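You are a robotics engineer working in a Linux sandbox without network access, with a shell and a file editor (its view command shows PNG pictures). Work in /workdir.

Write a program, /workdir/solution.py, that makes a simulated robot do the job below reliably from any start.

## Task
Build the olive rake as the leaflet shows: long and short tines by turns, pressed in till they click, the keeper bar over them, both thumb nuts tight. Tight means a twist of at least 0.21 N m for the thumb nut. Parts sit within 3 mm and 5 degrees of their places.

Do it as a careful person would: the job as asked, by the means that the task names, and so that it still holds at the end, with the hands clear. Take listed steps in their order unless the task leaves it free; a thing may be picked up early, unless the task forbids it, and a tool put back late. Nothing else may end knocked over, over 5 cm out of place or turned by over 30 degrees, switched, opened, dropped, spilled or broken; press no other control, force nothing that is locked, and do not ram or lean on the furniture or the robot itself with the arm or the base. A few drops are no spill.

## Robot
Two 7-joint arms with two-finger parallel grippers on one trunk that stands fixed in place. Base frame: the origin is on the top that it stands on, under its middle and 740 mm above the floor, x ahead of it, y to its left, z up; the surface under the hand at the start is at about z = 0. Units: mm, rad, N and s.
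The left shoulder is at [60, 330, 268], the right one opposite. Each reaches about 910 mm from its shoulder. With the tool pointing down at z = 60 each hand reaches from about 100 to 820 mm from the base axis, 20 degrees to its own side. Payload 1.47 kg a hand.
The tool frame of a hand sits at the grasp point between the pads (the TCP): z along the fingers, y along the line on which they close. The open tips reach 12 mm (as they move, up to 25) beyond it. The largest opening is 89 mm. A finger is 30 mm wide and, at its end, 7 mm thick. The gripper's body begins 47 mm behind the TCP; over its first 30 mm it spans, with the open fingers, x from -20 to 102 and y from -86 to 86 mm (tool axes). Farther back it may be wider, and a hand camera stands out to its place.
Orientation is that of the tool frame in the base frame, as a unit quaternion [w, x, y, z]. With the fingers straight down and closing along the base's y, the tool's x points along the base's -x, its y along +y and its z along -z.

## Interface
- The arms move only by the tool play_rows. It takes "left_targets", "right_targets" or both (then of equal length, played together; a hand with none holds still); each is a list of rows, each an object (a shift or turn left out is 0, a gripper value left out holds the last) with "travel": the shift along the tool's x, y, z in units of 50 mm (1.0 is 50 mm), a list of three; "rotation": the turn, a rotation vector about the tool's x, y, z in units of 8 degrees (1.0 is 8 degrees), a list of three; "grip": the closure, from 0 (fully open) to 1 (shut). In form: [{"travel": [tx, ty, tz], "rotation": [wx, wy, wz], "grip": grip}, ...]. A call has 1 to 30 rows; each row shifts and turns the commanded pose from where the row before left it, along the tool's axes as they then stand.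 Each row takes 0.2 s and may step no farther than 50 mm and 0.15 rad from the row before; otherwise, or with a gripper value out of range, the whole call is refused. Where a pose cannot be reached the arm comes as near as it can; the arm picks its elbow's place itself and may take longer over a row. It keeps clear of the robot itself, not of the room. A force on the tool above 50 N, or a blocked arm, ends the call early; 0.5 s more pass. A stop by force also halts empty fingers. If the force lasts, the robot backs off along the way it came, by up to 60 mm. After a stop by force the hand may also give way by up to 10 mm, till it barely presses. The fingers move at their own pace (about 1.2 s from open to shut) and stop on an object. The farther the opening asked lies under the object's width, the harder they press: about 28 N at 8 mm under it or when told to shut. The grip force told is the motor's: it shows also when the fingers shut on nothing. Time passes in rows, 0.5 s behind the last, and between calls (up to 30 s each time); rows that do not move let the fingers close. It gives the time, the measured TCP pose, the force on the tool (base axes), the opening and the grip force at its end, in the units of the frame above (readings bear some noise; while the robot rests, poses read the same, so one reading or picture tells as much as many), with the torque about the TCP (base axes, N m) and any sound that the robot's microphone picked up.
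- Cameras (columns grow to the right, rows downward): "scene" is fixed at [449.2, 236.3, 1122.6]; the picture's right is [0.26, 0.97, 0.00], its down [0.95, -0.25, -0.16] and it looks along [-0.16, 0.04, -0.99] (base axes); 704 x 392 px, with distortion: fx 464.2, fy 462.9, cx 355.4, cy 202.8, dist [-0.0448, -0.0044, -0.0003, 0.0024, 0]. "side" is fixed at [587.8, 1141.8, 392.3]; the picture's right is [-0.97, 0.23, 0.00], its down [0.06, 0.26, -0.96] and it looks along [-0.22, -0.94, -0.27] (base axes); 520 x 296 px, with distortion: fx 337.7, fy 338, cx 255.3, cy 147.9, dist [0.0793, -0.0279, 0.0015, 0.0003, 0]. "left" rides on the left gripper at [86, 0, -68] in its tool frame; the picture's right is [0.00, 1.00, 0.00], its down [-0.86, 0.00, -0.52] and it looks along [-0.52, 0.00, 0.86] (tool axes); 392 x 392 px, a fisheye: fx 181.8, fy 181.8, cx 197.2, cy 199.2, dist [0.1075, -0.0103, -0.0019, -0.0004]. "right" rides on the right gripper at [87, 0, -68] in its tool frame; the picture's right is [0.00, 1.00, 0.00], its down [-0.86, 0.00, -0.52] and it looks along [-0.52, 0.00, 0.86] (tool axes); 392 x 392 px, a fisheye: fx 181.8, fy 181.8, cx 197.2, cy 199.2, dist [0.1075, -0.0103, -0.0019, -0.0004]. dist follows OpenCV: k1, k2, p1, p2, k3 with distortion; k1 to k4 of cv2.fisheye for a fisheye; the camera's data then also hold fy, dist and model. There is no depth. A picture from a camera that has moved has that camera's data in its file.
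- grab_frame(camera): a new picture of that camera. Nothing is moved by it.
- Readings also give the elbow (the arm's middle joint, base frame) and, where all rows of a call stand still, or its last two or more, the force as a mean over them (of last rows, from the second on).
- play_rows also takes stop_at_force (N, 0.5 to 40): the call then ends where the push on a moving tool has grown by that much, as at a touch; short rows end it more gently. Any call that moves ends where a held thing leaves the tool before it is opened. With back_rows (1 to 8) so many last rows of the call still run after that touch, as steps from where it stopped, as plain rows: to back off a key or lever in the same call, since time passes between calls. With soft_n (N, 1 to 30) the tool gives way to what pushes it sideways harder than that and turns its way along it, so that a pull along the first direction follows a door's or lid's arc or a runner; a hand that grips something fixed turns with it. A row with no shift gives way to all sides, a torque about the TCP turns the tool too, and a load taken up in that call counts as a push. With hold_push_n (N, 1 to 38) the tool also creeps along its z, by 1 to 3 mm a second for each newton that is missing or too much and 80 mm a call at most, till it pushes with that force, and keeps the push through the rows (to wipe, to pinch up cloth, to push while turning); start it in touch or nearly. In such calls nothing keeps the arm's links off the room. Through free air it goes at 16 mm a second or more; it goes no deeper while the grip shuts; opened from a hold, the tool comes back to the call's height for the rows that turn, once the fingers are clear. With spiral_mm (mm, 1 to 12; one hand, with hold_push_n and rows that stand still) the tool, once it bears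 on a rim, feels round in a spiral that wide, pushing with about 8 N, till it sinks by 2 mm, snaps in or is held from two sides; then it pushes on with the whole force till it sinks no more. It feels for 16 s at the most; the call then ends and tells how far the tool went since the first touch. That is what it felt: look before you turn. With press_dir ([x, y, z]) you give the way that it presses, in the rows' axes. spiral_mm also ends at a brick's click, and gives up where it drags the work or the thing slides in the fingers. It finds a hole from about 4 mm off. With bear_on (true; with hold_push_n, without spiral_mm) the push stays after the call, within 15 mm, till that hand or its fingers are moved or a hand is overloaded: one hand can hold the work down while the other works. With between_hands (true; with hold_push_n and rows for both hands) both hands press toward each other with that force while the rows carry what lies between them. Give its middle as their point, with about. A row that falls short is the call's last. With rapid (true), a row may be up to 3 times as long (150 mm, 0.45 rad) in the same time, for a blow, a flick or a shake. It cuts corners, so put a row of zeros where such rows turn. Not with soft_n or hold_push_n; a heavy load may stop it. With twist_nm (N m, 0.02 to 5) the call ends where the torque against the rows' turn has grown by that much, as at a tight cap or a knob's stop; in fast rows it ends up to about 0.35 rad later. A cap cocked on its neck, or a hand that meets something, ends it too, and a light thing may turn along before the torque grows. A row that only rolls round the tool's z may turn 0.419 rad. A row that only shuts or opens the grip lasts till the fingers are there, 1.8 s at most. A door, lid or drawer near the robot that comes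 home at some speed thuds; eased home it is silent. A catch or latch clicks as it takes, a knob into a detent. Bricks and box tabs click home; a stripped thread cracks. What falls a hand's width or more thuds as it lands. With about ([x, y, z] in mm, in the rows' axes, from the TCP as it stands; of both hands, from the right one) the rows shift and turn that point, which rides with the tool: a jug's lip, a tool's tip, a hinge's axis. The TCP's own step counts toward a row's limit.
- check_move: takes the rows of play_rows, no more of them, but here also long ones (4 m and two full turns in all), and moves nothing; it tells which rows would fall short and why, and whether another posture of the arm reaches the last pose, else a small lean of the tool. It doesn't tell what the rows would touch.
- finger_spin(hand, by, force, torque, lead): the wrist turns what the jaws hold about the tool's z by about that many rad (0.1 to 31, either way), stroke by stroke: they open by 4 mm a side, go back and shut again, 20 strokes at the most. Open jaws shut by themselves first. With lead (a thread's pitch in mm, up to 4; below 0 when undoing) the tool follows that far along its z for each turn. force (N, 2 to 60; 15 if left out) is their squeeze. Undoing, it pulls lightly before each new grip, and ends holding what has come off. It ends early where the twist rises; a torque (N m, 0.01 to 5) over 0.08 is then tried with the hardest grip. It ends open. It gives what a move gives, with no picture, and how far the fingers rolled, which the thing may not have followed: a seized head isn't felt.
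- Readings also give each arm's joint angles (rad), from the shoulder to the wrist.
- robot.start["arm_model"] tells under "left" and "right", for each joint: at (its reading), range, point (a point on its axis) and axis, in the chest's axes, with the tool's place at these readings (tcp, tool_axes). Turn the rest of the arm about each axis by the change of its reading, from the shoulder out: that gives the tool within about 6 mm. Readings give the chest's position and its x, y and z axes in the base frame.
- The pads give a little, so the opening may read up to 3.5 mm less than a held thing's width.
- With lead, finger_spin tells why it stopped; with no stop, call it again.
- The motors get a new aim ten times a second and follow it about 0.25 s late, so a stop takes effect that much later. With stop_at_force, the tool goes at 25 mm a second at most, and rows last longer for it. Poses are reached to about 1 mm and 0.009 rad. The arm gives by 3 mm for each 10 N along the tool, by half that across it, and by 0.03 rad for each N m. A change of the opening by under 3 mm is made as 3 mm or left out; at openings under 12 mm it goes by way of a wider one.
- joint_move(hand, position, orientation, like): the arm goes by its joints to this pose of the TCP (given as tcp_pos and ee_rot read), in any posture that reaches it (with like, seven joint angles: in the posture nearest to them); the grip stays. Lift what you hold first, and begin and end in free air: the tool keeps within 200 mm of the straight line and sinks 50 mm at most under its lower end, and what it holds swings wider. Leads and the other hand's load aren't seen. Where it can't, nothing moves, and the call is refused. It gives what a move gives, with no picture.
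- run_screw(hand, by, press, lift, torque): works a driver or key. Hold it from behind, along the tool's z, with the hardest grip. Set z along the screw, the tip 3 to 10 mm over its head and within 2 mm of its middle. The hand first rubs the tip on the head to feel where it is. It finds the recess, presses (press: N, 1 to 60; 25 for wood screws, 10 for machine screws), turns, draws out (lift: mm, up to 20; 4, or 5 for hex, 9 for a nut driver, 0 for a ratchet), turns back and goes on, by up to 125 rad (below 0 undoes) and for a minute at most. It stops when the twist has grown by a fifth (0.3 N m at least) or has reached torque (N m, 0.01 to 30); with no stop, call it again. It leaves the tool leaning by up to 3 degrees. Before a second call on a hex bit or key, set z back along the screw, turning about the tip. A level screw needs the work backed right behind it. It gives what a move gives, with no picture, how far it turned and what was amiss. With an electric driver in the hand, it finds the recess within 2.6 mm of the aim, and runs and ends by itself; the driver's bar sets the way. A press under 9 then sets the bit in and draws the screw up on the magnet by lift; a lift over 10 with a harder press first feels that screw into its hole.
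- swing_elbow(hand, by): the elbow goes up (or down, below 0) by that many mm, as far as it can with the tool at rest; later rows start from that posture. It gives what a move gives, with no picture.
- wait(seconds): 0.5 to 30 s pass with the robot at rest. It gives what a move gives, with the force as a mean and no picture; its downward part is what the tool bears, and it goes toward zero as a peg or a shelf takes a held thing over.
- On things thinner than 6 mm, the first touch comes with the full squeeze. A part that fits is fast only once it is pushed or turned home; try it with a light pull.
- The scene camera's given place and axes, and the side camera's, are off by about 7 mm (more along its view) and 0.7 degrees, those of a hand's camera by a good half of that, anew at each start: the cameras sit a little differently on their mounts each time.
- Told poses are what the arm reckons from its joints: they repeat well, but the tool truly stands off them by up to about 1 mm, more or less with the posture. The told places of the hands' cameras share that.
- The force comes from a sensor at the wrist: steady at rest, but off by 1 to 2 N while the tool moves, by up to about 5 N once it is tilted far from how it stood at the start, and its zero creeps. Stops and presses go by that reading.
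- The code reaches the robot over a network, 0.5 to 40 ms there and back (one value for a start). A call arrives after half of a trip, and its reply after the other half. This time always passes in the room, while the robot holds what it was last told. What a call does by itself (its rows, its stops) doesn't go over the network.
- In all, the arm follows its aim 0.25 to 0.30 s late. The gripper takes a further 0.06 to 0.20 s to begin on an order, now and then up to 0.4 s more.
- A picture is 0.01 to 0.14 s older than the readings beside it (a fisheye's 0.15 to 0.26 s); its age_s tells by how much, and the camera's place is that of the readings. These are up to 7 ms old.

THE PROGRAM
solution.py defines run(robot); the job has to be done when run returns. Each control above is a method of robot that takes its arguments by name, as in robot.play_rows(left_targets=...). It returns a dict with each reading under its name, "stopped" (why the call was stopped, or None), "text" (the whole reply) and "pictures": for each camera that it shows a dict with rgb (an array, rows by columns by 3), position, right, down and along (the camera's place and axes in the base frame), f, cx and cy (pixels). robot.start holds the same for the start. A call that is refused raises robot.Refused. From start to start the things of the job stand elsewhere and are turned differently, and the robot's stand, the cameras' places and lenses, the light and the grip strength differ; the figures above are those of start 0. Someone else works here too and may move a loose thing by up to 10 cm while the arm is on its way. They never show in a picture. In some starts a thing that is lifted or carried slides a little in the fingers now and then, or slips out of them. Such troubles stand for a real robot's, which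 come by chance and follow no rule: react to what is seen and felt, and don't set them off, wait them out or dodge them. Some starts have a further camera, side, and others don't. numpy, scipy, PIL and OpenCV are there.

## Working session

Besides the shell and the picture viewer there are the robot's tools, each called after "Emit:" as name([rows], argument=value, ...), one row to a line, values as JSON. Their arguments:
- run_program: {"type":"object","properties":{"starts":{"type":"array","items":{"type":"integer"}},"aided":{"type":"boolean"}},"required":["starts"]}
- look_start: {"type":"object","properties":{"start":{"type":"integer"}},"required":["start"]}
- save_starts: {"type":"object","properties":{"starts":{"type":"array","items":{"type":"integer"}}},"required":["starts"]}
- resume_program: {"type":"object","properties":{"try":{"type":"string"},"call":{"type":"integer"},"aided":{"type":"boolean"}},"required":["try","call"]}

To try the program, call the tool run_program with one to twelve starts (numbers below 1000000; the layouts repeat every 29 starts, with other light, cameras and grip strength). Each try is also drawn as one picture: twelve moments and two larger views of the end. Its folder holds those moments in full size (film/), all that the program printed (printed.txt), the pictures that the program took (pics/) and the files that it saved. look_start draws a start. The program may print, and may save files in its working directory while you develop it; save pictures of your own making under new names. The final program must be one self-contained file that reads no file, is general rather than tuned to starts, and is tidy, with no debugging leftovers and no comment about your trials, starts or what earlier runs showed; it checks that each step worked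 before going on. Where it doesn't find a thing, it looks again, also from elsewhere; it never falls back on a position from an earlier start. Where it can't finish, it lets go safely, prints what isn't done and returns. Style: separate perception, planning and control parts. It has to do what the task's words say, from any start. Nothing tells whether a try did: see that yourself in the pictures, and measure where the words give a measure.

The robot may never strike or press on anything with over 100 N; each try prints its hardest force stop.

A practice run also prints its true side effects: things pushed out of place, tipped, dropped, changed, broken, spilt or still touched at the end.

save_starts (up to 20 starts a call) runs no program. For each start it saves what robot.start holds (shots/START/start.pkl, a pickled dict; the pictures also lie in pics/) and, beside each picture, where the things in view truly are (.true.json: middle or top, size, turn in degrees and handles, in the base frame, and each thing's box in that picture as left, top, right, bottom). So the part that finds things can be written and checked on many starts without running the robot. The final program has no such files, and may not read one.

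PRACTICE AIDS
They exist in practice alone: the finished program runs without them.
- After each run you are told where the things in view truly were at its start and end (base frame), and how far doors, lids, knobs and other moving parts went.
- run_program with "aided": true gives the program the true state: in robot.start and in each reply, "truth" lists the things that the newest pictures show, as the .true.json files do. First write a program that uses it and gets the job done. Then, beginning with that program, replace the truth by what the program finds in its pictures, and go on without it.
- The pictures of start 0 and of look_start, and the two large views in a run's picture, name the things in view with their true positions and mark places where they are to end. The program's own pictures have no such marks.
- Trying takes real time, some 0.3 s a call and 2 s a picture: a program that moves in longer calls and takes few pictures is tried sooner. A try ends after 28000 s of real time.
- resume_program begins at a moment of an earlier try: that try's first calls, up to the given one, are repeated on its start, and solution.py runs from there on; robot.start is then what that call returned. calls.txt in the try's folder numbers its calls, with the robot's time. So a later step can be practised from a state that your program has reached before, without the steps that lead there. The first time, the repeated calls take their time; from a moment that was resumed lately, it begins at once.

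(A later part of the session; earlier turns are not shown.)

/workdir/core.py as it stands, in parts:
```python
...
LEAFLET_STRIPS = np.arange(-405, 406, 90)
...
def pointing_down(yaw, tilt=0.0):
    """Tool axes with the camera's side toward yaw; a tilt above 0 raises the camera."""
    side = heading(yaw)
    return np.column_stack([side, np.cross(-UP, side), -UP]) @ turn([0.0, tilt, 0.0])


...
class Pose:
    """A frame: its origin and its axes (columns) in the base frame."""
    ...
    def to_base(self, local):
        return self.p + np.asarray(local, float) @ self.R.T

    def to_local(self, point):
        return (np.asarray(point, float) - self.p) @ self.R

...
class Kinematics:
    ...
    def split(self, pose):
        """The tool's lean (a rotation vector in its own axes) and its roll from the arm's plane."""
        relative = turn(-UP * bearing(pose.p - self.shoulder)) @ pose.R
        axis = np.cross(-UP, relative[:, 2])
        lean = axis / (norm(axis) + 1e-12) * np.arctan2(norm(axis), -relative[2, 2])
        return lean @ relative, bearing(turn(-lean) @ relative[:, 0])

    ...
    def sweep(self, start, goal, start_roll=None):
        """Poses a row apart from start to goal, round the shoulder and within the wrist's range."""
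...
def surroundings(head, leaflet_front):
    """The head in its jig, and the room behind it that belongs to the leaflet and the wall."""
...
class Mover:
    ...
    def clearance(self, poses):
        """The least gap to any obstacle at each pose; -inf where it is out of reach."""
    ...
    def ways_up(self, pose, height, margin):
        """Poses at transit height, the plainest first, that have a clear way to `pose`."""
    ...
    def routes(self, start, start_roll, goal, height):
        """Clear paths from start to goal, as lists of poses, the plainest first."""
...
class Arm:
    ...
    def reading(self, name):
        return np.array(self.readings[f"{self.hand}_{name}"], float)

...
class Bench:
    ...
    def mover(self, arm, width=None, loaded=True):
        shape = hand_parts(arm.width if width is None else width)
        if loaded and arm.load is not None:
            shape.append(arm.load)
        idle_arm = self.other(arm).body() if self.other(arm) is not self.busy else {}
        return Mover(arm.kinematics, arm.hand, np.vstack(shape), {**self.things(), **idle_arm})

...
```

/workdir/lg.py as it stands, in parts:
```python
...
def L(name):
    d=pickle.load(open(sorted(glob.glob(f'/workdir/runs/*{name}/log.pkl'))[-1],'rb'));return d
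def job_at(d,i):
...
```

```bash
cd /workdir && cat src/l_tines.py src/m_bar.py src/n_nuts.py src/r_run.py src/z_dev.py
```

```text
class SetTine(Step):
    """Takes one tine from its rack and presses it into its socket. The farthest socket comes first."""

    def __init__(self, bench, kind, number):
        super().__init__(bench)
        self.kind, self.number = kind, number
        self.name = f"{kind.name} tine {number + 1}"
        self.seat = None        # the place of its foot in its socket
        self.slot = None        # the same in the rack where it last stood
        self.stands = []        # the places at which it may stand now

    def attempt(self):
        bench, kind = self.bench, self.kind
        if self.seat is None:
            self.slot = bench.racks[kind][self.number]
            sockets = sorted(kind.sockets, reverse=bench.head.to_local(self.slot)[0] < 0)
            self.seat = bench.head.to_base([sockets[self.number], 0.0, SOCKET_Z - SHANK])
            self.stands = [self.slot]
        if not self.stands:
            self.stand_up(self.take_fallen())
        foot = self.stands[0]
        try:
            held = self.take(foot)
            if foot is not self.seat:
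                self.slot = foot
                self.carry(held)
            self.insert(held)
        except Lost:
            self.stands = [hole for hole in (foot, self.seat)
                           if norm(at_height(bench.worker.pose.p - hole, 0.0)) < 50.0]
            raise

    # ---- the usual way -----------------------------------------------------------------

    def take(self, foot):
        """Draws the tine out of the hole it stands in and gives its frame in tool axes."""
        bench, arm, kind = self.bench, self.bench.worker, self.kind
        toward_head = bench.head.yaw + (np.pi if bench.head.to_local(foot)[0] > 0 else 0.0)
        hold = Pose(foot + UP * kind.grip, pointing_down(toward_head))
        bench.use(arm)
        arm.open(TINE_OPENING)
        if not bench.travel(arm, Pose(foot + UP * (LONG.length + 38.0), hold.R), hold):
            raise Trouble("there is no way to it")
        blocked = arm.feel_down(arm.aim.p[2] - hold.p[2], 6.0, 5.0)
        self.stands.pop(0)
        bench.forget_tine(foot)
        if not blocked:
            arm.centre(UP * kind.grip, foot, 0.8)
        if blocked or not 3.0 < arm.shut() < 10.0:
            arm.open(TINE_OPENING)
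            raise Trouble("it does not stand in its hole")
        held = Pose(arm.pose.to_local(foot) * vec(1, 0, 1), turn([np.pi, 0.0, 0.0]))
        arm.hold(arm.pose.carrying(held).to_base(kind.outline))
        arm.shift(UP * (SHANK + 15.0), 8.0)
        return held

    def carry(self, held):
        """Brings the tine over its socket, after a look at how it hangs."""
        bench, arm, kind = self.bench, self.bench.worker, self.kind
        foot = at_height(self.seat, max(SOCKET_Z + 24.0, TINE_TOP + 37.0 - kind.grip))
        over = Pose.placing(held.p, foot, arm.aim.R)
        bench.carry([over.shifted(-45.0 * bench.head.R[:, 1])])
        seen, fit = fit_held_tine(arm.look(), arm.pose, held, kind)
        if fit > 0.6 and seen.gap(held)[0] > 9.0:
            self.stand_up(seen)
            raise Trouble("it swung in the fingers")
        arm.move(over, 22.0)
        arm.shift(UP * (SOCKET_Z + 24.0 - foot[2]), 22.0)

    def insert(self, held):
        bench, arm = self.bench, self.bench.worker
        arm.heard = ""
        try:
            arm.feel_in(held.p, self.seat + UP * SHANK, SHANK, taps=7)
        except Lost:
            raise
        except Trouble:
            bench.draw_back(arm)
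            seen, fit = fit_held_tine(arm.look(), arm.pose, held, self.kind)
            self.stand_up(seen if fit > 0.6 else held)
            raise
        self.stands = [self.seat]
        clicked = arm.push_till_click(30.0)
        arm.open(TINE_OPENING)
        clear = Pose(at_height(self.seat, TINE_TOP + 42.0), arm.aim.R)
        arm.move(clear, 30.0)
        if not clicked:
            clicked = self.press_on_top()
            arm.move(clear, 30.0)
        if not clicked:
            raise Trouble("it does not click")
        bench.note_tine(self.seat, self.kind)

    def press_on_top(self):
        """Presses the tine home with the shut fingertips, which can push harder than they can hold."""
        arm = self.bench.worker
        arm.shut()
        top = self.seat[2] + self.kind.length + tip_reach(0.0)
        return arm.feel_down(arm.aim.p[2] - top + 5.0, 4.0) and arm.push_till_click(44.0)

    # ---- a tine that has fallen --------------------------------------------------------

    def find_fallen(self):
        bench, kind = self.bench, self.kind
        for sight in bench.table_views(self.near):
            tine, score = find_fallen_tine(*sight, kind)
            middle = tine.to_base(UP * kind.length / 2)
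            view = bench.look_closely(middle, (280, 360)) if score > 0.25 else None
            if view is None:
                continue
            around = Pose(at_height(middle, 0.0), bench.head.R)
            tine, score = find_fallen_tine(view, around, 130, 130, kind)
            if score < 0.25:
                continue
            bench.note_loose_things(view, around, 200, 200)
            middle = tine.to_base(UP * kind.length / 2)
            sides = [bench.look_at(middle, 250, UP + side * 0.6 * tine.R[:, 1]) for side in (-1, 1)]
            tine, fit = fit_fallen_tine([view, *filter(None, sides)], tine, kind)
            if fit > 0.5:
                return tine
        self.stands = [self.slot, self.seat]
        raise Trouble("it is not to be seen")

    def ways_to_stand(self, held):
        """The holes and poses, the roomiest first, in which the worker could stand a tine held so."""
        bench = self.bench
        ways = standing_poses(held, bench.vacant_slots() + [self.seat])
        mover = bench.mover(bench.worker, TINE_OPENING, loaded=False)
        gaps = np.minimum(*(mover.clearance([pose.raised(by) for _, pose in ways]) for by in (0.0, 40.0)))
        costs = [np.dot(bench.worker.pose.gap(pose), (0.02, 10.0)) + 25 * (foot is self.seat) - min(gap, 20.0)
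                 for (foot, pose), gap in zip(ways, gaps)]
        return [ways[i] for i in np.argsort(costs) if gaps[i] > 6.0]

    def take_fallen(self):
        """Takes the tine so that it can be stood up, after moving it into the open if need be."""
        bench, kind = self.bench, self.kind
        near_tip = kind.length - 20.0
        good = [(0.5 * abs(slant - 20), near_tip, slant, end) for slant in (20, 10, 33) for end in (0.0, np.pi)
                if self.ways_to_stand(tine_in_tool(near_tip, slant, end))]
        any_grip = [(50 + 0.5 * abs(slant), along, slant, end) for along in np.linspace(48.0, near_tip, 4)
                    for slant in (0, 25, -25, 40) for end in (0.0, np.pi)]
        for _ in range(3):
            tine = self.find_fallen()
            best = [(cost, bench.worker, pose) for cost, pose in tine_holds(tine, good)]
            others = [(cost + 30 * (arm is bench.helper), arm, pose)
                      for arm in bench.arms for cost, pose in tine_holds(tine, any_grip)]
            arm, hold = bench.approach(best + others, TINE_OPENING, least_gap=0.5)
            held = bench.pick(arm, hold, tine, kind.outline, (3.0, 15.0), beyond=2.0)
            if any(hold is pose for _, _, pose in best):
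                return squared(held)
            self.near = bench.set_aside(arm)
        raise Trouble("it can't be taken by its tip")

    def stand_up(self, held):
        """Stands the held tine in a vacant hole, from where it can be taken the usual way."""
        bench, arm = self.bench, self.bench.worker
        for foot, pose in self.ways_to_stand(held)[:10]:
            if bench.travel(arm, pose.raised(SHANK + 22.0), pose):
                arm.feel_in(held.p, foot + UP * SHANK, SHANK, taps=35)
                self.stands = [foot]
                arm.open(TINE_OPENING)
                arm.move(backed_off(arm.aim, HOVER), 15.0)
                bench.note_tine(foot, self.kind)
                return
        raise Trouble("there is no way to stand it up")


class SetBar(Step):
    """Takes the keeper bar by one end and lowers it over the tines and the studs."""
    name = "keeper bar"

    def __init__(self, bench):
        super().__init__(bench)
        self.left_on_rake = False

    def attempt(self):
        bench, arm = self.bench, self.bench.worker
        bench.fixed["tines"] = Box(bench.head, (-114, 114), (-4.5, 4.5), (SOCKET_Z, TINE_TOP))
        if not (self.left_on_rake and self.press_down()):
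            held = self.take()
            try:
                down = self.lower(held)
            except Lost:
                self.left_on_rake = abs(bench.head.to_local(arm.pose.p)[1]) < 40.0
                raise
            self.left_on_rake = True
            if not (down or self.press_down()):
                raise Trouble("it does not go down")
        bench.fixed["set bar"] = Box(bench.head.raised(BAR_SEAT), *BAR_EXTENT)

    def find(self):
        bench = self.bench
        for _ in bench.table_views(self.near):
            rough = bench.loose_bar
            close = rough and bench.look_closely(rough.p, (330, 400))
            if close:
                bench.note_loose_things(close, rough, 300, 200)
                bar, fit = fit_bar(close, find_bar(close, rough, 40, 40)[0], [15, 8, 0, 0, 0, 0.05])
                bench.loose_bar = None
                if fit > 0.45:
                    return bar
        raise Trouble("it is not to be seen")

    def take(self):
        """Takes the bar by one end, after moving it into the open if need be."""
        bench = self.bench
        for _ in range(4):
            bar = self.find()
            ends = [(cost, bench.worker, pose) for cost, pose in bar_holds(bar, [150.0], (-15, -22, -28))]
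            others = [(40 + cost + 15 * (arm is bench.helper), arm, pose) for arm in bench.arms for cost, pose
                      in bar_holds(bar, [0.0, 50.0, -50.0, 100.0, -100.0, 145.0, -145.0], (0, -14, 14, -27, 30))]
            arm, hold = bench.approach(ends + others, BAR_OPENING)
            seen, fit = fit_bar(arm.look(), bar, [12, 8, 0, 0, 0, 0.04])
            self.near = bar.p
            if fit < 0.45:
                continue
            held = bench.pick(arm, seen.carrying(hold.within(bar)), seen, box_points(*BAR_EXTENT, 34.0), (27, 36))
            if any(hold is pose for _, _, pose in ends):
                return held
            self.near = bench.set_aside(arm)
        raise Trouble("it can't be taken by an end")

    def lower(self, held):
        """Threads the bar on and lets go of it. Tells whether it was felt to reach its seat."""
        bench, arm, head = self.bench, self.bench.worker, self.bench.head
        tips = at_height(head.p, TINE_TOP)
        bench.carry([Pose.level(tips + UP * 35.0, head.yaw + end).carrier(held) for end in (0.0, np.pi)])
        arm.feel_down(25.0, 4.0, 5.0)
        arm.feel_in(held.p, tips, TINE_TOP - BAR_SEAT, taps=13, step=5.0)

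        def still_to_go():
            return arm.pose.to_base(held.p)[2] - BAR_SEAT
        for _ in range(3):
            if still_to_go() > 3.0:
                arm.feel_down(still_to_go() + 5.0, 6.0, 5.0)
        down = abs(still_to_go()) <= 3.0
        arm.open(BAR_WIDTH + 14.0)
        outward = head.R[:, 0] * np.sign(head.to_local(arm.aim.p)[0])
        arm.shift(10.0 * outward + UP * 30.0, 15.0)
        arm.move(Pose(at_height(arm.aim.p, TRANSIT_Z), arm.aim.R))
        return down

    def press_down(self):
        """Presses on the bar's ends by turns, and tells whether both are felt at the seat's height."""
        bench, arm, seated = self.bench, self.bench.worker, 0
        self.left_on_rake = False
        bench.use(arm)
        arm.shut()
        for side in (1, -1) * 4:
            place = bench.head.to_base([side * (BAR_LENGTH / 2 + 6.0), 0.0, TRANSIT_Z])
            above = Pose(place, pointing_down(bench.head.yaw + (side < 0) * np.pi))
            if not bench.travel(arm, above):
                raise Trouble("there is no way to its end")
            arm.feel_down(TRANSIT_Z - tip_reach(0.0) - BAR_SEAT - 4.0, 5.0, 5.0)
            proud = fingertip_height(arm.pose, 0.0) - BAR_SEAT - BAR_HEIGHT
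            arm.move(above)
            seated = seated + 1 if abs(proud) < 4.0 else 0
            if seated == 2 or proud <= -4.0:
                break
        self.left_on_rake = proud > -4.0
        return seated == 2


class SetNut(Step):
    """Sets a thumb nut on a stud and turns it tight, in quarter turns that clear the tines."""
    STROKE, HEIGHT, AIM = np.pi / 2, 174.0, 1.55 * NUT_TIGHT

    def __init__(self, bench, number):
        super().__init__(bench)
        self.name, self.u = f"thumb nut {number + 1}", STUDS[number]
        self.top = None         # the frame of the stud's top, with x away from the tines
        self.left_on_stud = False
        self.strokes = 0

    def attempt(self):
        head = self.bench.head
        self.top = Pose.level(head.to_base([self.u, 0, STUD_TOP]), head.yaw + (self.u < 0) * np.pi)
        if self.left_on_stud:
            self.come_back()
        else:
            self.start(self.take())
        try:
            self.tighten()
        finally:
            self.leave()
        middle = at_height(self.top.p, BAR_SEAT + BAR_HEIGHT + 2.0)
        self.bench.fixed[f"set {self.name}"] = Rod(middle, middle + UP, NUT_RADIUS + 2.0)

    def find(self):
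        bench = self.bench
        for sight in bench.table_views(self.near):
            found = [place for score, place in find_nuts(*sight) if score > 0.25 and bench.on_free_table(place, 5.0)]
            for place in found[:2]:
                view = bench.look_closely(place, (220, 290, 380))
                nut = view and fit_nut(view, Pose.level(at_height(place, NUT_HEIGHT), 0.0), 30.0)
                if nut is not None:
                    bench.note_loose_things(view, Pose.level(place, 0.0), 150, 150)
                    bench.loose_nuts = [other for other in bench.loose_nuts if norm(other - nut) > 25.0]
                    return at_height(nut, 0.0)
        raise Trouble("it is not to be seen")

    def take(self):
        """Takes a nut from straight above, after moving it into the open if need be."""
        bench = self.bench
        outline = np.array([NUT_RADIUS * heading(angle) + UP * z
                            for angle in np.arange(8) * np.pi / 4 for z in (0.0, NUT_HEIGHT)])
        for _ in range(5):
            place = self.near = self.find()
            arm, hold = bench.approach([(cost + 35 * (arm is bench.helper), arm, pose) for arm in bench.arms
                                        for cost, pose in nut_holds(place, arm.kinematics.shoulder)], NUT_OPENING)
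            nut = fit_nut(arm.look(), Pose.level(at_height(place, NUT_HEIGHT), 0.0), 12.0)
            if nut is None:
                continue
            nut = Pose.level(at_height(nut, 0.0), hold.yaw)
            held = bench.pick(arm, hold.shifted(nut.p - place), nut, outline, (25.0, 34.0))
            if arm is bench.worker and hold.R[2, 2] < -0.999:
                return held
            self.near = bench.set_aside(arm)
        raise Trouble("it can't be taken from above")

    def start(self, held):
        """Sets the held nut on the stud's plain end."""
        bench, arm = self.bench, self.bench.worker
        try:
            bench.carry([Pose.placing(held.p, self.top.p + UP * 25.0, pointing_down(self.top.yaw))])
            face = fit_nut(arm.look(), arm.pose.carrying(held).raised(NUT_HEIGHT), 10.0)
            bottom = held.p if face is None else arm.pose.to_local(face - UP * NUT_HEIGHT)
            arm.feel_in(bottom, self.top.p, NUT_LEAD_IN, taps=19, step=2.5)
            self.left_on_stud, self.strokes = True, 0
            arm.play(arm.roll_rows(self.STROKE / 2, 4, 1.0))
        except Lost:
            self.left_on_stud = norm(at_height(arm.pose.p - self.top.p, 0.0)) < 15.0
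            raise

    def come_back(self):
        """Brings the open fingers round a nut that was left on the stud."""
        bench, arm = self.bench, self.bench.worker
        bench.use(arm)
        arm.open(NUT_OPENING)
        above = Pose(at_height(self.top.p, self.HEIGHT + 40.0), pointing_down(self.top.yaw))
        if not bench.travel(arm, above):
            raise Trouble("there is no way to its stud")
        if arm.feel_down(40.0, 5.0):
            self.left_on_stud = False
            raise Trouble("something lies beside its stud")

    def regrip(self):
        """Opens, turns back, and shuts on the nut again. Gives the twist read with the fingers free."""
        arm = self.bench.worker
        goal = Pose(at_height(self.top.p, self.HEIGHT), pointing_down(self.top.yaw + self.STROKE / 2))
        arm.load = None
        arm.play([grip_row(39.0)] + arm.roll_rows(-wrap(goal.yaw - arm.aim.yaw), 4))
        idle, rows = arm.reading("moment")[2], arm.rows([goal])
        arm.aim = goal
        arm.play(rows + [grip_row(0.0)])
        if not 25.0 < arm.width < 34.0:
            self.left_on_stud = False
            raise Trouble("it is not on its stud")
        return idle

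    def tighten(self):
        arm, best, hard_strokes = self.bench.worker, 0.0, 0
        free_strokes = (STUD_TOP - NUT_LEAD_IN - BAR_SEAT - BAR_HEIGHT) / NUT_LEAD * 4
        while best < self.AIM and hard_strokes < 3 and self.strokes < 2 * free_strokes:
            idle = self.regrip()
            self.strokes += 1
            if best < 0.1:
                rows = 5 if self.strokes < 0.75 * free_strokes else 12
                arm.play(arm.roll_rows(self.STROKE, rows, 0.4), twist_nm=0.12)
                best = arm.reading("moment")[2] - idle
            while best < self.AIM and wrap(arm.aim.yaw - self.top.yaw) > 0.02 - self.STROKE / 2:
                arm.play(arm.roll_rows(0.08, 1))
                best = max(best, arm.reading("moment")[2] - idle)
            hard_strokes += best > 1.2 * NUT_TIGHT
        if best <= 1.2 * NUT_TIGHT:
            raise Trouble("it does not get tight")
        if self.strokes < 0.5 * free_strokes:
            raise Trouble("it binds before it is down on the bar")

    def leave(self):
        arm = self.bench.worker
        arm.open(NUT_OPENING - 2.0)
        arm.move(Pose(arm.aim.p, pointing_down(self.top.yaw)))
        arm.move(Pose(at_height(arm.aim.p, TRANSIT_Z), arm.aim.R))


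def run(robot):
    bench = Bench(robot)
    stages = [[Survey(bench)],
              [SetTine(bench, kind, number) for kind in (LONG, SHORT) for number in range(len(kind.sockets))],
              [SetBar(bench)],
              [SetNut(bench, number) for number in range(len(STUDS))]]
    for stage in stages:
        # A step that fails gets a second turn after the others, when there is more room.
        for step in 2 * stage:
            if step in stage and step.carry_out():
                stage.remove(step)
        if stage:
            break
    if bench.busy is not None:
        with contextlib.suppress(Trouble, robot.Refused):
            bench.park(bench.busy)
    undone = [step.name for stage in stages for step in stage]
    print("Not done: " + ", ".join(undone) if undone else "The rake is built.")


# ---- development wrapper (not part of the program)
_run = run
def run(robot):
    import pickle, traceback, time, sys
    log = []; notes = []
    class W:
        start = robot.start
        Refused = robot.Refused
        def __getattr__(s, k):
            def call(**kw):
                r = getattr(robot, k)(**kw)
                e = {a: b for a, b in r.items() if a not in ('pictures', 'text')}
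                e['call'] = k; e['kw'] = {a: (len(b) if a.endswith('targets') else b) for a, b in kw.items()}
                if k == 'check_move' or r.get('stopped') or 'heard' in r.get('text', ''): e['text'] = r['text']
                if k == 'grab_frame': e['pictures'] = r['pictures']
                f = sys._getframe(1); names = []
                while f is not None and len(names) < 12: names.append(f.f_code.co_name); f = f.f_back
                e['stack'] = names
                log.append(e)
                st = r.get('stopped') or ''
                if st and 'changed' not in st and 'torque grew' not in st: print('  STOP', len(log), st[:110])
                for line in r.get('text', '').splitlines():
                    if 'heard' in line and 'snap' not in line: print('  ', len(log), line[:80])
                return r
            return call
    G = globals()
    def watch(name):
        f = G[name]
        def g(*a, **k):
            r = f(*a, **k); notes.append((len(log), name, repr(r)[:400])); return r
        G[name] = g
        return f
    kept = {n: watch(n) for n in ('fit_held_tine', 'fit_bar', 'find_bar', 'fit_nut', 'find_fallen_tine', 'fit_fallen_tine', 'find_rack')}
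    jobs = []
    init = Bench.__init__
    def keep(self, rb): jobs.append(self); init(self, rb)
    Bench.__init__ = keep
    t = time.time()
    try: _run(W())
    except Exception: print(traceback.format_exc()[-900:])
    Bench.__init__ = init; G.update(kept)
    j = jobs[0]
    pickle.dump(dict(log=log, notes=notes, start=robot.start, head=None if j.head is None else (j.head.p, j.head.yaw), mount={a.hand: a.mount for a in j.arms}), open('log.pkl', 'wb'))
    print('real %.0f s, cpu %.0f s' % (time.time() - t, time.process_time()))
```

```bash
cd /workdir && cat lg.py lv.py pv.py t2.py t13.py t14.py x_drop.py t8.py; ls runs runs/022_start88 | head -80
```

```text
import pickle,glob,numpy as np,core as C,cv2
np.set_printoptions(precision=2,suppress=True,linewidth=170)
def L(name):
    d=pickle.load(open(sorted(glob.glob(f'/workdir/runs/*{name}/log.pkl'))[-1],'rb'));return d
def job_at(d,i):
    "a Job with the readings as they stood after call i"
    class R: start=dict(d['start']);Refused=Exception
    j=C.Bench(R)
    for e in d['log'][:i]: j.arms[0].readings.update({k:v for k,v in e.items() if k.startswith(('left','right'))})
    for a in j.arms: a.aim=a.pose;a.mount=d['mount'][a.hand]
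    j.head=C.Pose.level(*d['head']);j.worker,j.helper=sorted(j.arms,key=lambda a:j.head.to_local(a.kinematics.shoulder)[1])
    j.fixed.update(C.surroundings(j.head,[]));return j
from lg import *
import sys
# lv.py run from to : list calls
def show(d,a,b,skip=('check_move',)):
    H=C.Pose.level(*d['head']);h=job_at(d,1).worker.hand
    for i in range(a,min(b,len(d['log']))):
        e=d['log'][i]
        for n in d.get('notes',[]):
            if n[0]==i: print('      note',n[1],' '.join(n[2].replace('array','').replace('np.float64','').split())[:60],'...',n[2][-24:].replace('\n',''))
        if e['call'] in skip: continue
        hh=h if any(k.startswith(h) for k in e['kw']) or not any(k.endswith('targets') for k in e['kw']) else [x for x in('left','right') if x!=h][0]
        st=[s for s in e['stack'] if s not in('play','follow','shift','go','carry_out','run','attempt','<genexpr>','take_route','travel','reach')][:3]
        print(i+1,e.get('clock'),e['call'][:4],'/'.join(st),list(e['kw'].values()),'' if hh==h else 'HELPER',H.to_local(e[hh+'_tcp_pos']).round(1) if hh+'_tcp_pos' in e else '',e.get(hh+'_width'),e.get(hh+'_wrist_force'),(e.get('stopped') or '')[:17],'' if 'heard' not in e.get('text','') else 'HEARD')
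if __name__=='__main__': show(L(sys.argv[1]),int(sys.argv[2]),int(sys.argv[3]),() if len(sys.argv)>4 else ('check_move',))
from lg import *
import sys
# pv.py run scale cols calls... : pictures of those calls
d=L(sys.argv[1]);sc=float(sys.argv[2]);cols=int(sys.argv[3]);ims=[]
for c in sys.argv[4:]:
    crop=None
    if ':' in c: c,q=c.split(':');crop=list(map(int,q.split(',')))
    im=list(d['log'][int(c)-1]['pictures'].values())[0]['rgb'][:,:,::-1]
    if crop: im=im[crop[1]:crop[3],crop[0]:crop[2]]
    im=cv2.resize(np.ascontiguousarray(im),None,fx=sc,fy=sc,interpolation=cv2.INTER_CUBIC);cv2.putText(im,c,(3,14),0,.5,(0,255,255),1);ims.append(im)
H=max(i.shape[0] for i in ims);W=max(i.shape[1] for i in ims);o=np.zeros((H*((len(ims)+cols-1)//cols),W*cols,3),np.uint8)
for k,i in enumerate(ims): o[k//cols*H:k//cols*H+i.shape[0],k%cols*W:k%cols*W+i.shape[1]]=i
cv2.imwrite('v/out.png',o)
import pickle,numpy as np,core as C,sys,time
from mont import load
from m3 import frame
np.set_printoptions(precision=2,suppress=True,linewidth=170)
def job(s):
    class R: start=load(s);Refused=Exception
    j=C.Bench(R);H,u,n=frame(s)
    j.head=C.Pose.level(C.at_height(H,0),C.bearing(np.array(u)))
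    if j.head.R[:,1]@j.head.p<0: j.head=C.Pose.level(j.head.p,j.head.yaw+np.pi)
    j.worker,j.helper=sorted(j.arms,key=lambda a:j.head.to_local(a.kinematics.shoulder)[1])
    j.fixed.update(C.surroundings(j.head,[(u,60.0) for u in np.arange(-405,406,90)]))
    j.fixed["racks"] = C.Box(j.head, (-450, 450), (-40, 20), (0, 170))
    return j
if __name__=='__main__':
  for s in (0,1,2,4):
    j=job(s);arm=j.helper;sh=arm.kinematics.shoulder
    print(s,arm.hand,sh,arm.pose.p,arm.kinematics.limits.round(2).tolist())
    for ang in (-165,-155,-140,-120,-100,-80):
        a=np.radians(ang)*np.sign(sh[1])
        g=arm.kinematics.join(C.at_height(sh+320*C.heading(a),400),np.zeros(3),0.0)
        m=j.mover(arm);path=arm.kinematics.sweep(arm.pose,g,arm.roll)
        print(ang,g.p,m.clearance([g]),m.clearance(path).round())
# offline: low routes for tines, and holds + low routes for bar and nuts on all layouts
from t2 import *
from m3 import truth
from core import *
def setpose(arm,P,q=None):
    r=arm.readings;r[arm.hand+'_tcp_pos']=P.p;r[arm.hand+'_ee_rot']=np.roll(Rotation.from_matrix(P.R).as_quat(),1)
    r[arm.hand+'_joint angles']=arm.kinematics.solve([P])[0][0] if q is None else q;arm.aim=P
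def bench(s):
    j=job(s);del j.fixed['racks'];j.busy=j.worker
    setpose(j.helper,j.helper.kinematics.pose_at(STOWED),STOWED)
    for kind,u0,side in((LONG,235,-1),(SHORT,242,1)):
        us=side*(u0+34*np.arange(len(kind.sockets)))
        j.fixed[kind.name+" rack"]=Box(j.head,(us.min()-30,us.max()+30),(-32,12),(0,30))
        j.racks[kind]=[j.head.to_base([u,-10,12]) for u in us]
        for f in j.racks[kind]: j.note_tine(f,kind)
    return j
if __name__=='__main__':
  for s in (0,1,2,4):
    j=bench(s);arm=j.worker;out=[];arm.readings[arm.hand+'_width']=6.3
    for kind in (LONG,SHORT):
        for n,foot in enumerate(j.racks[kind]):
            u=j.head.to_local(foot)[0];so=sorted(kind.sockets,reverse=u<0)[n];j.forget_tine(foot)
            R=pointing_down(j.head.yaw+(np.pi if u>0 else 0));held=Pose(UP*kind.grip,turn([np.pi,0,0]))
            setpose(arm,Pose(foot+UP*(kind.grip+33),R));arm.load=held.to_base(kind.outline)
            goal=Pose.placing(held.p,j.head.to_base([so,-45,max(142,290-kind.grip)]),R)
            t=time.time();r=next(j.mover(arm).low_routes(arm.aim,arm.roll,goal,j.head),None)
            out.append((len(r) if r else None,round(time.time()-t,1)));j.note_tine(j.head.to_base([so,0,100]),kind)
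    print(s,out)
from t13 import *
def rank(j,options,width,least=3.0):
    ranked=[]
    for arm in j.arms:
        own=[(c,p,tag) for c,o,p,tag in options if o is arm]
        if own:
            m=j.mover(arm,width);gaps=np.minimum(*(m.clearance([backed_off(p,by) for _,p,_ in own]) for by in (0,HOVER)))
            ranked+=[(c-1.5*min(g,22),arm,p,tag,g) for (c,p,tag),g in zip(own,gaps) if g>least]
    ranked.sort(key=lambda o:o[0]);return ranked
if __name__=='__main__':
  for s in range(29):
    j=bench(s);arm=j.worker;T=truth(s)
    for k in list(j.fixed):
        if k.startswith('tine'): del j.fixed[k]
    j.fixed["tines"]=Box(j.head,(-114,114),(-4.5,4.5),(SOCKET_Z,TINE_TOP))
    b=[t for t in T if t['name']=='keeper bar'];nuts=[at_height(t['centre'],0) for t in T if t['name']=='thumb nut']
    j.loose_nuts=list(nuts);line=f'{s:2d} '
    if b:
        bar=Pose.level(at_height(b[0]['centre'],0),np.radians(b[0]['yaw']))
        o=[(c,arm,p,'end') for c,p in bar_holds(bar,[150.],(-15,-22,-28))]+[(40+c+15*(a is j.helper),a,p,'stage') for a in j.arms for c,p in bar_holds(bar,[0.,50.,-50.,100.,-100.,145.,-145.],(0,-14,14,-27,30))]
        r=rank(j,o,50.)
        line+=f'bar {j.head.to_local(bar.p)[:2].round()} '
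        if r:
            _,a,p,tag,g=r[0];line+=f"{tag}{'' if a is arm else '(H)'} gap {g:.0f} n={len(r)}"
            if tag=='end':
                held=bar.within(p);setpose(arm,backed_off(p,HOVER).raised(8));arm.load=held.to_base(box_points(*BAR_EXTENT,34.));arm.readings[arm.hand+'_width']=32.
                m=j.mover(arm);goals=[Pose.level(at_height(j.head.p,TINE_TOP+35),j.head.yaw+e).carrier(held) for e in (0,np.pi)]
                lo=[next(m.low_routes(arm.aim,arm.roll,g,j.head),None) is not None for g in goals]
                line+=' low' if any(lo) else ' high' if any(next(m.routes(arm.aim,arm.roll,g,335),None) for g in goals) else ' NONE'
                arm.load=None
        else: line+='NO HOLD'
    j.fixed["set bar"]=Box(j.head.raised(BAR_SEAT),*BAR_EXTENT)
    for k,place in enumerate(nuts):
        j.loose_nuts=[q for q in nuts if q is not place]
        r=rank(j,[(c+35*(a is j.helper),a,p,'') for a in j.arms for c,p in nut_holds(place,a.kinematics.shoulder)],44.)
        line+=f' | nut {j.head.to_local(place)[:2].round()} '
        if r:
            _,a,p,tag,g=r[0];tl=np.degrees(np.arcsin(p.R[2,0]));line+=f"tilt {tl:.0f}{'' if a is arm else '(H)'} gap {g:.0f}"
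            if abs(tl)<1 and a is arm:
                held=Pose.level(place,p.yaw).within(p);setpose(arm,p.raised(53));arm.load=held.to_base(box_points((-13,13),(-13,13),(0,16)));arm.readings[arm.hand+'_width']=29.
                m=j.mover(arm)
                for u in STUDS:
                    g=Pose.placing(held.p,j.head.to_base([u,0,185]),pointing_down(j.head.yaw+(u<0)*np.pi))
                    line+=' low' if next(m.low_routes(arm.aim,arm.roll,g,j.head),None) else ' high' if next(m.routes(arm.aim,arm.roll,g,335),None) else ' NONE'
                arm.load=None
        else: line+='NO HOLD'
    print(line)

def run(robot):
    job = Job(robot)
    job.survey()
    arm = job.worker
    rng = np.random.default_rng(int(abs(robot.start["left_tcp_pos"][0]) * 10))
    keep_long = rng.random() < 0.5
    for kind in (LONG, SHORT):
        if kind is LONG and keep_long:
            job.set_tines(LONG); continue
        side = np.sign(job.head.to_local(job.racks[kind][0])[0])
        for slot, socket in enumerate(sorted(kind.sockets, key=lambda u: -side * u)):
            if kind is SHORT and not keep_long: break
            foot = job.take_tine(kind, slot)
            start = job.head.to_local(arm.aim.to_base(foot))
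            high = max(SOCKET_Z + 22.0, 290.0 - kind.grip)
            pose, path = arm.aim, []
            for place in [(start[0] - 8 * side, start[1], 70.0), (side * 205, -45, high), (socket, -45, high), (socket, 0, high)]:
                goal = Pose.placing(foot, job.head.to_base(place), pose.R)
                path += straight_line(pose, goal, 35.0); pose = goal
            rows = arm.rows(path); arm.aim = path[-1]; arm.load = None
            k = int(rng.integers(0, len(rows)))
            rows[k]["grip"] = 0.75
            arm.play(rows + [{"travel": [0, 0, 0]}] * 6)
            print("drop", kind.name, job.head.to_local(path[k].to_base(foot)).round())
            arm.move(Pose(at_height(arm.aim.p, 330.0), arm.aim.R))
    job.things["set tines"] = Box(job.head, (-120, 120), (-6, 6), (118, 255))
    for u, n, dist in [(-170, -120, 400), (170, -120, 400), (0, -100, 380), (-100, -100, 300), (100, -100, 300), (250, -80, 300), (-250, -80, 300), (0, 80, 380)]:
        job.look_at(arm, job.head.to_base([u, n, 0]), dist)
    job.park(arm)
    job.look_from_afar()
from lg import *
import time
for nm in ['021_start3','021_start6','021_start8']:
    d=L(nm);H=C.Pose.level(*d['head']);seen={};views=[]
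    es=[(i,e) for i,e in enumerate(d['log']) if e['call']=='grab_frame' and ('look_at' in e['stack'] or 'look_from_afar' in e['stack']) and 'survey' not in e['stack']]
    for i,e in es:
        cam,p=list(e['pictures'].items())[0];j=job_at(d,i)
        v=j.tidy(C.View(p)) if cam=='scene' else j.tidy(j.worker.view(p),j.worker)
        views.append(v)
        for t in e['truth']:
            if 'tine' in t['name'] and t['centre'][2]<60: seen[tuple(np.round(t['centre'],-1))]=t
    print(nm,len(views))
    for t in seen.values():
        kind=C.LONG if 'long' in t['name'] else C.SHORT;c=np.array(t['centre'])
        def vis(v):
            q=v.project(c).round().astype(int);return 0<=q[0]<392 and 0<=q[1]<392 and v.usable[max(0,q[1]-12):q[1]+12,max(0,q[0]-12):q[0]+12].min()>0
        vs=sorted([v for v in views[:-1] if vis(v)],key=lambda v:C.norm(v.position-c))
        if len(vs)<2: print('  unseen',H.to_local(c).round());continue
        t0=time.time()
        # rough within 25 mm of the truth, as others lie near by
        P=C.Patch(vs[0],C.Pose.level(C.at_height(c,8),0),110,110,2.5)
        rough,sc=C.find_fallen_tine(vs[0],C.Pose.level(C.at_height(c,0),0),85,85,kind)
        f,fit=C.fit_fallen_tine(vs[:3],rough,kind)
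        m=f.to_base(C.UP*kind.length/2)
        ds=C.find_fallen_tine(views[-1],C.Pose.level(C.at_height(c,0),0),85,85,kind)
        print('  ',H.to_local(c).round(),'tilt',t['tilt'],'| rough',round(sc,2),(rough.to_base(C.UP*kind.length/2)-c).round(),'| fit',round(fit,2),(m-c).round(1),round(np.degrees(np.arccos(f.R[2,2])),1),'| scene',round(ds[1],2),(ds[0].to_base(C.UP*kind.length/2)-c).round(),round(time.time()-t0,1))
runs:
003_start0
004_start0
005_start0
006_start0
007_start0
008_start0
009_start0
010_start0
011_start0
012_start0
013_start0
014_start0
016_start58
016_start59
016_start60
016_start62
017_start87
017_start88
017_start89
017_start91
018_start1
018_start4
019_start1
020_start87
020_start88
020_start89
020_start91
021_start3
021_start5
021_start6
021_start8
022_start39
022_start46
022_start5
022_start88

runs/022_start88:
calls.txt
film
film.png
log.pkl
pics
printed.txt
solution.py
```

```bash
cd /workdir && head -c 1500 runs/022_start88/printed.txt; echo; python lv.py 022_start88 120 200 all | cut -c1-210 | head -70
```

```text
  STOP 86 stopped in row 21 (left hand): the held thing left the tool; the commanded pose is now the measured one
long tine 3: it slipped out of the fingers
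long tine 3: no hand can get at it
long tine 3: it did not come between the fingers
long tine 3: it is not to be seen
long tine 3: there is no way to it
long tine 3: there is no way to it
long tine 4: there is no way to it
long tine 4: there is no way to it
long tine 4: there is no way to it
long tine 4: there is no way to it
long tine 4: there is no way to it
long tine 4: there is no way to it
long tine 5: there is no way to it
long tine 5: there is no way to it
long tine 5: there is no way to it
long tine 5: there is no way to it
long tine 5: there is no way to it
long tine 5: there is no way to it
long tine 6: there is no way to it
long tine 6: there is no way to it
long tine 6: there is no way to it
long tine 6: there is no way to it
long tine 6: there is no way to it
long tine 6: there is no way to it
short tine 1: there is no way to it
short tine 1: there is no way to it
short tine 1: there is no way to it
short tine 1: there is no way to it
short tine 1: there is no way to it
short tine 1: there is no way to it
short tine 2: there is no way to it
short tine 2: there is no way to it
short tine 2: there is no way to it
short tine 2: there is no way to it
short tine 2: there is no way to it
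short tine 2: there is no way to it
short tine 3: there is no way to it
short tine 3: there is no way to it
short tine 3: there i
121 None grab look/look_at/find_fallen ['left']   None None  
122 None chec allows/look_at/find_fallen [14]   None None  
123 148.6 play look_at/find_fallen/take_fallen [14]  [  75.  -182.9  155.5] 0.0 [0.1, -0.2, 0.0]  
124 149.3 play look/look_at/find_fallen [1]  [  75.1 -182.6  156.6] 0.0 [-0.3, -0.3, 0.1]  
125 None grab look/look_at/find_fallen ['left']   None None  
      note fit_fallen_tine (Pose(p=([250.40309037, 156.86368121, 136.72340658]), R=([[  ... ])), 0.4041263647546754)
126 None chec allows/look_at/table_views [5]   None None  
127 152.8 play look_at/table_views/find_fallen [5]  [ 157.6 -172.6  319.1] 0.0 [-0.3, 0.2, -0.2]  
128 153.5 play look/look_at/table_views [1]  [ 157.6 -172.6  319.1] 0.0 [-0.2, 0.1, 0.1]  
129 None grab look/look_at/table_views ['left']   None None  
      note find_bar (Pose(p=([257.73674071, 377.70323929, 0. ]), R=([[ 0.7556534 ...  np.float32(0.27256694))
      note find_fallen_tine (Pose(p=([188.21456512, 168.09769022, 8. ]), R=([[ 2.1107794 ...  np.float32(0.35733727))
130 None chec allows/look_at/look_closely [5]   None None  
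131 155.7 play look_at/look_closely/find_fallen [5]  [ 29.6 -54.3 210.3] 0.0 [-0.2, -0.1, 0.1]  
132 156.5 play look/look_at/look_closely [1]  [ 29.7 -54.2 210.6] 0.0 [-0.4, -0.2, 0.0]  
133 None grab look/look_at/look_closely ['left']   None None  
      note find_fallen_tine (Pose(p=([150.94854789, 72.10975567, 8. ]), R=([[ 1.65225066 ...  np.float32(0.68934083))
      note find_bar (Pose(p=([165.69586457, 296.51840622, 0. ]), R=([[ 0.7556534 ...  np.float32(0.44331083))
134 None chec allows/look_at/find_fallen [10]   None None  
135 159.3 play look_at/find_fallen/take_fallen [10]  [  77.1 -101.8  181.3] 0.0 [0.1, 0.0, 0.1]  
136 160.1 play look/look_at/find_fallen [1]  [  77.3 -101.5  181.5] 0.0 [0.0, 0.0, 0.1]  
137 None grab look/look_at/find_fallen ['left']   None None  
138 None chec allows/look_at/find_fallen [11]   None None  
139 163.0 play look_at/find_fallen/take_fallen [11]  [ 132.9 -173.6  156. ] 0.0 [0.0, 0.0, 0.3]  
140 163.8 play look/look_at/find_fallen [1]  [ 132.7 -173.6  155.9] 0.0 [-0.1, -0.1, 0.3]  
141 None grab look/look_at/find_fallen ['left']   None None  
      note fit_fallen_tine (Pose(p=([256.71678723, 165.70796158, 72.7919979 ]), R=([[ 0 ... )), 0.39618586919132276)
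142 None chec allows/look_at/table_views [12]   None None  
143 168.6 play look_at/table_views/find_fallen [12]  [-12.   97.1 319. ] 0.0 [-0.3, 0.0, 0.1]  
144 169.4 play look/look_at/table_views [1]  [-11.6  96.8 318.7] 0.0 [-0.2, 0.2, 0.1]  
145 None grab look/look_at/table_views ['left']   None None  
      note find_bar (Pose(p=([250.6554985 , 370.64236054, 0. ]), R=([[ 0.7556534 ...  np.float32(0.49310574))
      note find_fallen_tine (Pose(p=([105.34042043, 168.48355219, 8. ]), R=([[ 2.2079457 ...  np.float32(0.83634454))
146 None chec allows/look_at/look_closely [6]   None None  
147 171.7 play look_at/look_closely/find_fallen [6]  [  74.  -118.9  210.2] 0.0 [-0.4, 0.1, -0.1]  
148 172.4 play look/look_at/look_closely [1]  [  73.8 -118.4  210.7] 0.0 [-0.1, 0.0, 0.1]  
149 None grab look/look_at/look_closely ['left']   None None  
      note find_fallen_tine (Pose(p=([226.77430629, 203.01609152, 8. ]), R=([[ 6.8311408 ...  np.float32(0.39335617))
      note find_bar (Pose(p=([255.96643015, 375.9380196 , 0. ]), R=([[ 0.7556534 ...  np.float32(0.31866524))
150 None chec allows/look_at/find_fallen [19]   None None  
151 179.4 play look_at/find_fallen/take_fallen [30]  [ 61.9 -79.7 319.8] 0.0 [-0.4, 0.3, 0.3]  
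152 181.7 play look_at/find_fallen/take_fallen [8]  [ 60.5 -74.7 179.2] 0.0 [-0.2, 0.2, 0.3]  
153 182.4 play look/look_at/find_fallen [1]  [ 60.5 -74.6 179.5] 0.0 [-0.3, 0.2, 0.4]  
154 None grab look/look_at/find_fallen ['left']   None None  
155 None chec allows/look_at/find_fallen [24]   None None  
156 188.0 play look_at/find_fallen/take_fallen [24]  [-83.4 -84.7 156.4] 0.0 [-0.3, 0.0, 0.1]  
157 188.7 play look/look_at/find_fallen [1]  [-83.1 -84.6 156.6] 0.0 [-0.2, -0.1, 0.1]  
158 None grab look/look_at/find_fallen ['left']   None None  
      note fit_fallen_tine (Pose(p=([238.02531894, 162.53400408, 138.31270498]), R=([[- ... ])), 0.3332488915376713)
159 None chec allows/look_at/table_views [5]   None None  
160 192.3 play look_at/table_views/find_fallen [5]  [-169.  -158.6  319.8] 0.0 [-0.2, 0.4, 0.0]  
161 193.0 play look/look_at/table_views [1]  [-168.2 -158.2  319.6] 0.0 [-0.2, 0.0, 0.0]  
162 None grab look/look_at/table_views ['left']   None None  
      note find_bar (Pose(p=([261.27736181, 381.23367867, 0. ]), R=([[ 0.7556534 ...  np.float32(0.74004865))
      note find_fallen_tine (Pose(p=([145.63761624, 66.81409661, 8. ]), R=([[ 1.65225066 ...  np.float32(0.75032395))
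163 None chec allows/look_at/look_closely [10]   None None  
164 196.1 play look_at/look_closely/find_fallen [10]  [ 58.6 -91.6 211. ] 0.0 [-0.2, 0.0, 0.3]  
165 196.9 play look/look_at/look_closely [1]  [ 58.4 -91.8 210.9] 0.0 [-0.1, 0.1, 0.2]  
166 None grab look/look_at/look_closely ['left']   None None  
      note find_fallen_tine (Pose(p=([292.22858796, 267.22745778, 8. ]), R=([[-9.0605667 ... , np.float32(0.6125156))
      note find_bar (Pose(p=([252.42580905, 372.40758023, 0. ]), R=([[ 0.7556534 ...  np.float32(0.31104264))
167 None chec allows/look_at/find_fallen [7]   None None  
168 199.1 play look_at/find_fallen/take_fallen [7]  [ -53.3 -207.9  156.2] 0.0 [-0.3, 0.1, 0.0]  
169 199.9 play look/look_at/find_fallen [1]  [ -53.4 -208.1  156.6] 0.0 [-0.1, -0.3, 0.1]  
170 None grab look/look_at/find_fallen ['left']   None None  
171 None chec allows/look_at/find_fallen [17]   None None  
172 203.9 play look_at/find_fallen/take_fallen [17]  [-44.5 -64.3 179.5] 0.0 [-0.2, -0.1, 0.3]  
173 204.7 play look/look_at/find_fallen [1]  [-44.5 -64.4 179.6] 0.0 [-0.1, 0.0, 0.2]  
174 None grab look/look_at/find_fallen ['left']   None None  
      note fit_fallen_tine (Pose(p=([232.99456483, 132.70735477, 42.25792036]), R=([[-0 ... ])), 0.3545228516083134)
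```

```bash
cd /workdir && python lv.py 022_start88 200 420 all | grep -v -e grab -e note -e 'look/look' -e 'chec ' | cut -c1-170 | tail -22; python - <<'E'
from lg import *
d=L('022_start88');print(len(d['log']))
for e in d['log'][-3:]: print(e['call'],e.get('text','')[:400],e['stack'][:5])
for e in d['log'][::-1]:
    if 'left_joint angles' in e: print(e['left_joint angles'],e['left_tcp_pos'],e['left_ee_rot']);break
E
```

```text
330 388.8 play look_at/find_fallen/take_fallen [27]  [ 55.3 -96.1 179.8] 22.1 [-0.2, 0.1, 0.0]  
334 393.6 play look_at/find_fallen/take_fallen [17]  [ -73.5 -159.5  155.9] 22.1 [-0.2, -0.2, 0.1]  
338 397.6 play look_at/table_views/find_fallen [5]  [ -5.4 -89.5 319.5] 22.1 [-0.3, 0.1, -0.2]  
342 400.0 play look_at/look_closely/find_fallen [3]  [ 24.8 -94.2 210.9] 22.1 [-0.2, 0.1, 0.3]  
346 403.9 play look_at/find_fallen/take_fallen [11]  [ 149.8 -174.9  156.5] 22.1 [-0.3, 0.1, 0.1]  
350 408.5 play look_at/find_fallen/take_fallen [16]  [   8.4 -147.5  180. ] 22.1 [-0.5, 0.1, 0.0]  
354 413.0 play look_at/table_views/find_fallen [7]  [-10.6  92.9 320. ] 22.1 [-0.1, -0.4, 0.0]  
358 416.7 play look_at/look_closely/find_fallen [9]  [ 59.6 -95.7 210.7] 22.1 [-0.2, 0.1, 0.1]  
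362 424.4 play look_at/find_fallen/take_fallen [30]  [ 60.  -75.2 319.9] 22.1 [-0.2, 0.1, 0.2]  
363 426.7 play look_at/find_fallen/take_fallen [8]  [ 60.2 -72.2 179.9] 22.1 [-0.1, -0.1, 0.3]  
367 434.4 play look_at/find_fallen/take_fallen [30]  [-10.9 -59.1 250. ] 22.1 [-0.3, 0.0, 0.3]  
368 435.3 play look_at/find_fallen/take_fallen [2]  [-10.7 -58.6 179.9] 22.1 [-0.5, 0.1, -0.1]  
372 439.7 play look_at/table_views/find_fallen [6]  [ 158.1 -168.   319. ] 22.1 [-0.6, 0.2, 0.2]  
376 442.5 play look_at/look_closely/find_fallen [5]  [ 37.6 -78.2 210.5] 22.1 [-0.5, -0.2, 0.4]  
380 448.4 play look_at/find_fallen/take_fallen [20]  [  76.4 -114.6  181.6] 22.1 [-0.2, -0.1, 0.2]  
384 453.2 play look_at/find_fallen/take_fallen [17]  [ 144.2 -188.9  156. ] 22.1 [0.0, 0.1, 0.4]  
388 457.9 play look_at/table_views/find_fallen [8]  [239.3  75.3 320.6] 22.1 [-0.6, -0.2, 0.3]  
392 466.7 play look_at/table_views/find_fallen [30]  [ 203.4 -132.1  320.5] 22.1 [-0.4, -0.1, 0.4]  
393 473.0 play look_at/table_views/find_fallen [29]  [ 321.7 -290.5  319. ] 22.1 [-0.3, -0.3, 0.0]  
397 478.6 play look_at/table_views/find_fallen [16]  [ 347.9 -306.6  277.5] 22.1 [0.1, -0.4, 0.2]  
401 516.8 play park/<module>/_run_code [30]  [-296.6 -331.2  398.3] 22.1 [-0.2, -0.1, 0.2]  
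402 518.4 play park/<module>/_run_code [1]  [-296.5 -332.6  398.4] 22.1 [-0.1, 0.2, 0.2]  
402
check_move every row is in reach ['allows', 'take_route', 'travel', '<genexpr>', 'reach']
play_rows  ['play', 'follow', 'go', 'take_route', 'travel']
play_rows  ['play', 'follow', 'go', 'take_route', 'travel']
[0.0, -0.613, -0.511, 2.009, -0.284, 1.677, 0.325] [285.5, 557.3, 398.4] [0.001, 0.924, 0.383, 0.001]
```

```bash
cd /workdir && cat > t15.py <<'E'
from lg import *
from core import *
import t13
d=L('022_start88');j=job_at(d,399);arm=j.worker;j.busy=arm
j.fixed.update(surroundings(j.head,[(u,60.) for u in LEAFLET_STRIPS]))
print(arm.hand,j.head.to_local(arm.kinematics.shoulder),arm.reading('joint angles'),arm.roll,arm.kinematics.split(arm.pose))
m=j.mover(arm)
goal=Pose(j.head.to_base([-337,-10,12+191]),pointing_down(j.head.yaw))
print(m.clearance([arm.aim,goal]))
ex=list(m.ways_up(arm.aim,320,15));print(len(ex),[j.head.to_local(e.p).round() for e in ex[:4]])
en=list(m.ways_up(goal,320,15));print(len(en))
for e in ex[:3]:
    p=arm.kinematics.sweep(e,en[0],arm.roll);print(m.clearance(p).round())
print(next(m.routes(arm.aim,arm.roll,goal,320),None) is not None)
E
python t15.py
```

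```text
left [  23.78 -330.95  267.8 ] [ 1.33 -0.75  0.72  2.36  0.47  1.41 -0.73] -0.728 (array([0., 0., 0.]), np.float64(-0.2624186522045357))
[ 31.66 101.65]
13 [array([ 348., -307.,  320.]), array([ 278., -312.,  320.]), array([ 354., -386.,  320.]), array([ 198., -318.,  320.])]
23
[ -5. -18. -28. -17. -19.  -3.  29.  61.  94. 120. 128. 107.  75.  52.  43.  35.  40.  46.  47.  51.  58.  70.  85. 103. 125. 150.]
[ 31.  10.  -2. -22. -17. -15.   8.  33.  60.  88. 118. 129. 102.  83.  72.  61.  62.  66.  64.  65.  70.  79.  91. 107. 127. 150.]
[ 63.  32.   2. -20. -36. -34. -19. -14.  19.  53.  86. 110. 123. 102.  79.  46.  34.  30.  32.  40.  41.  45.  53.  65.  81. 100. 123. 150.]
False
```

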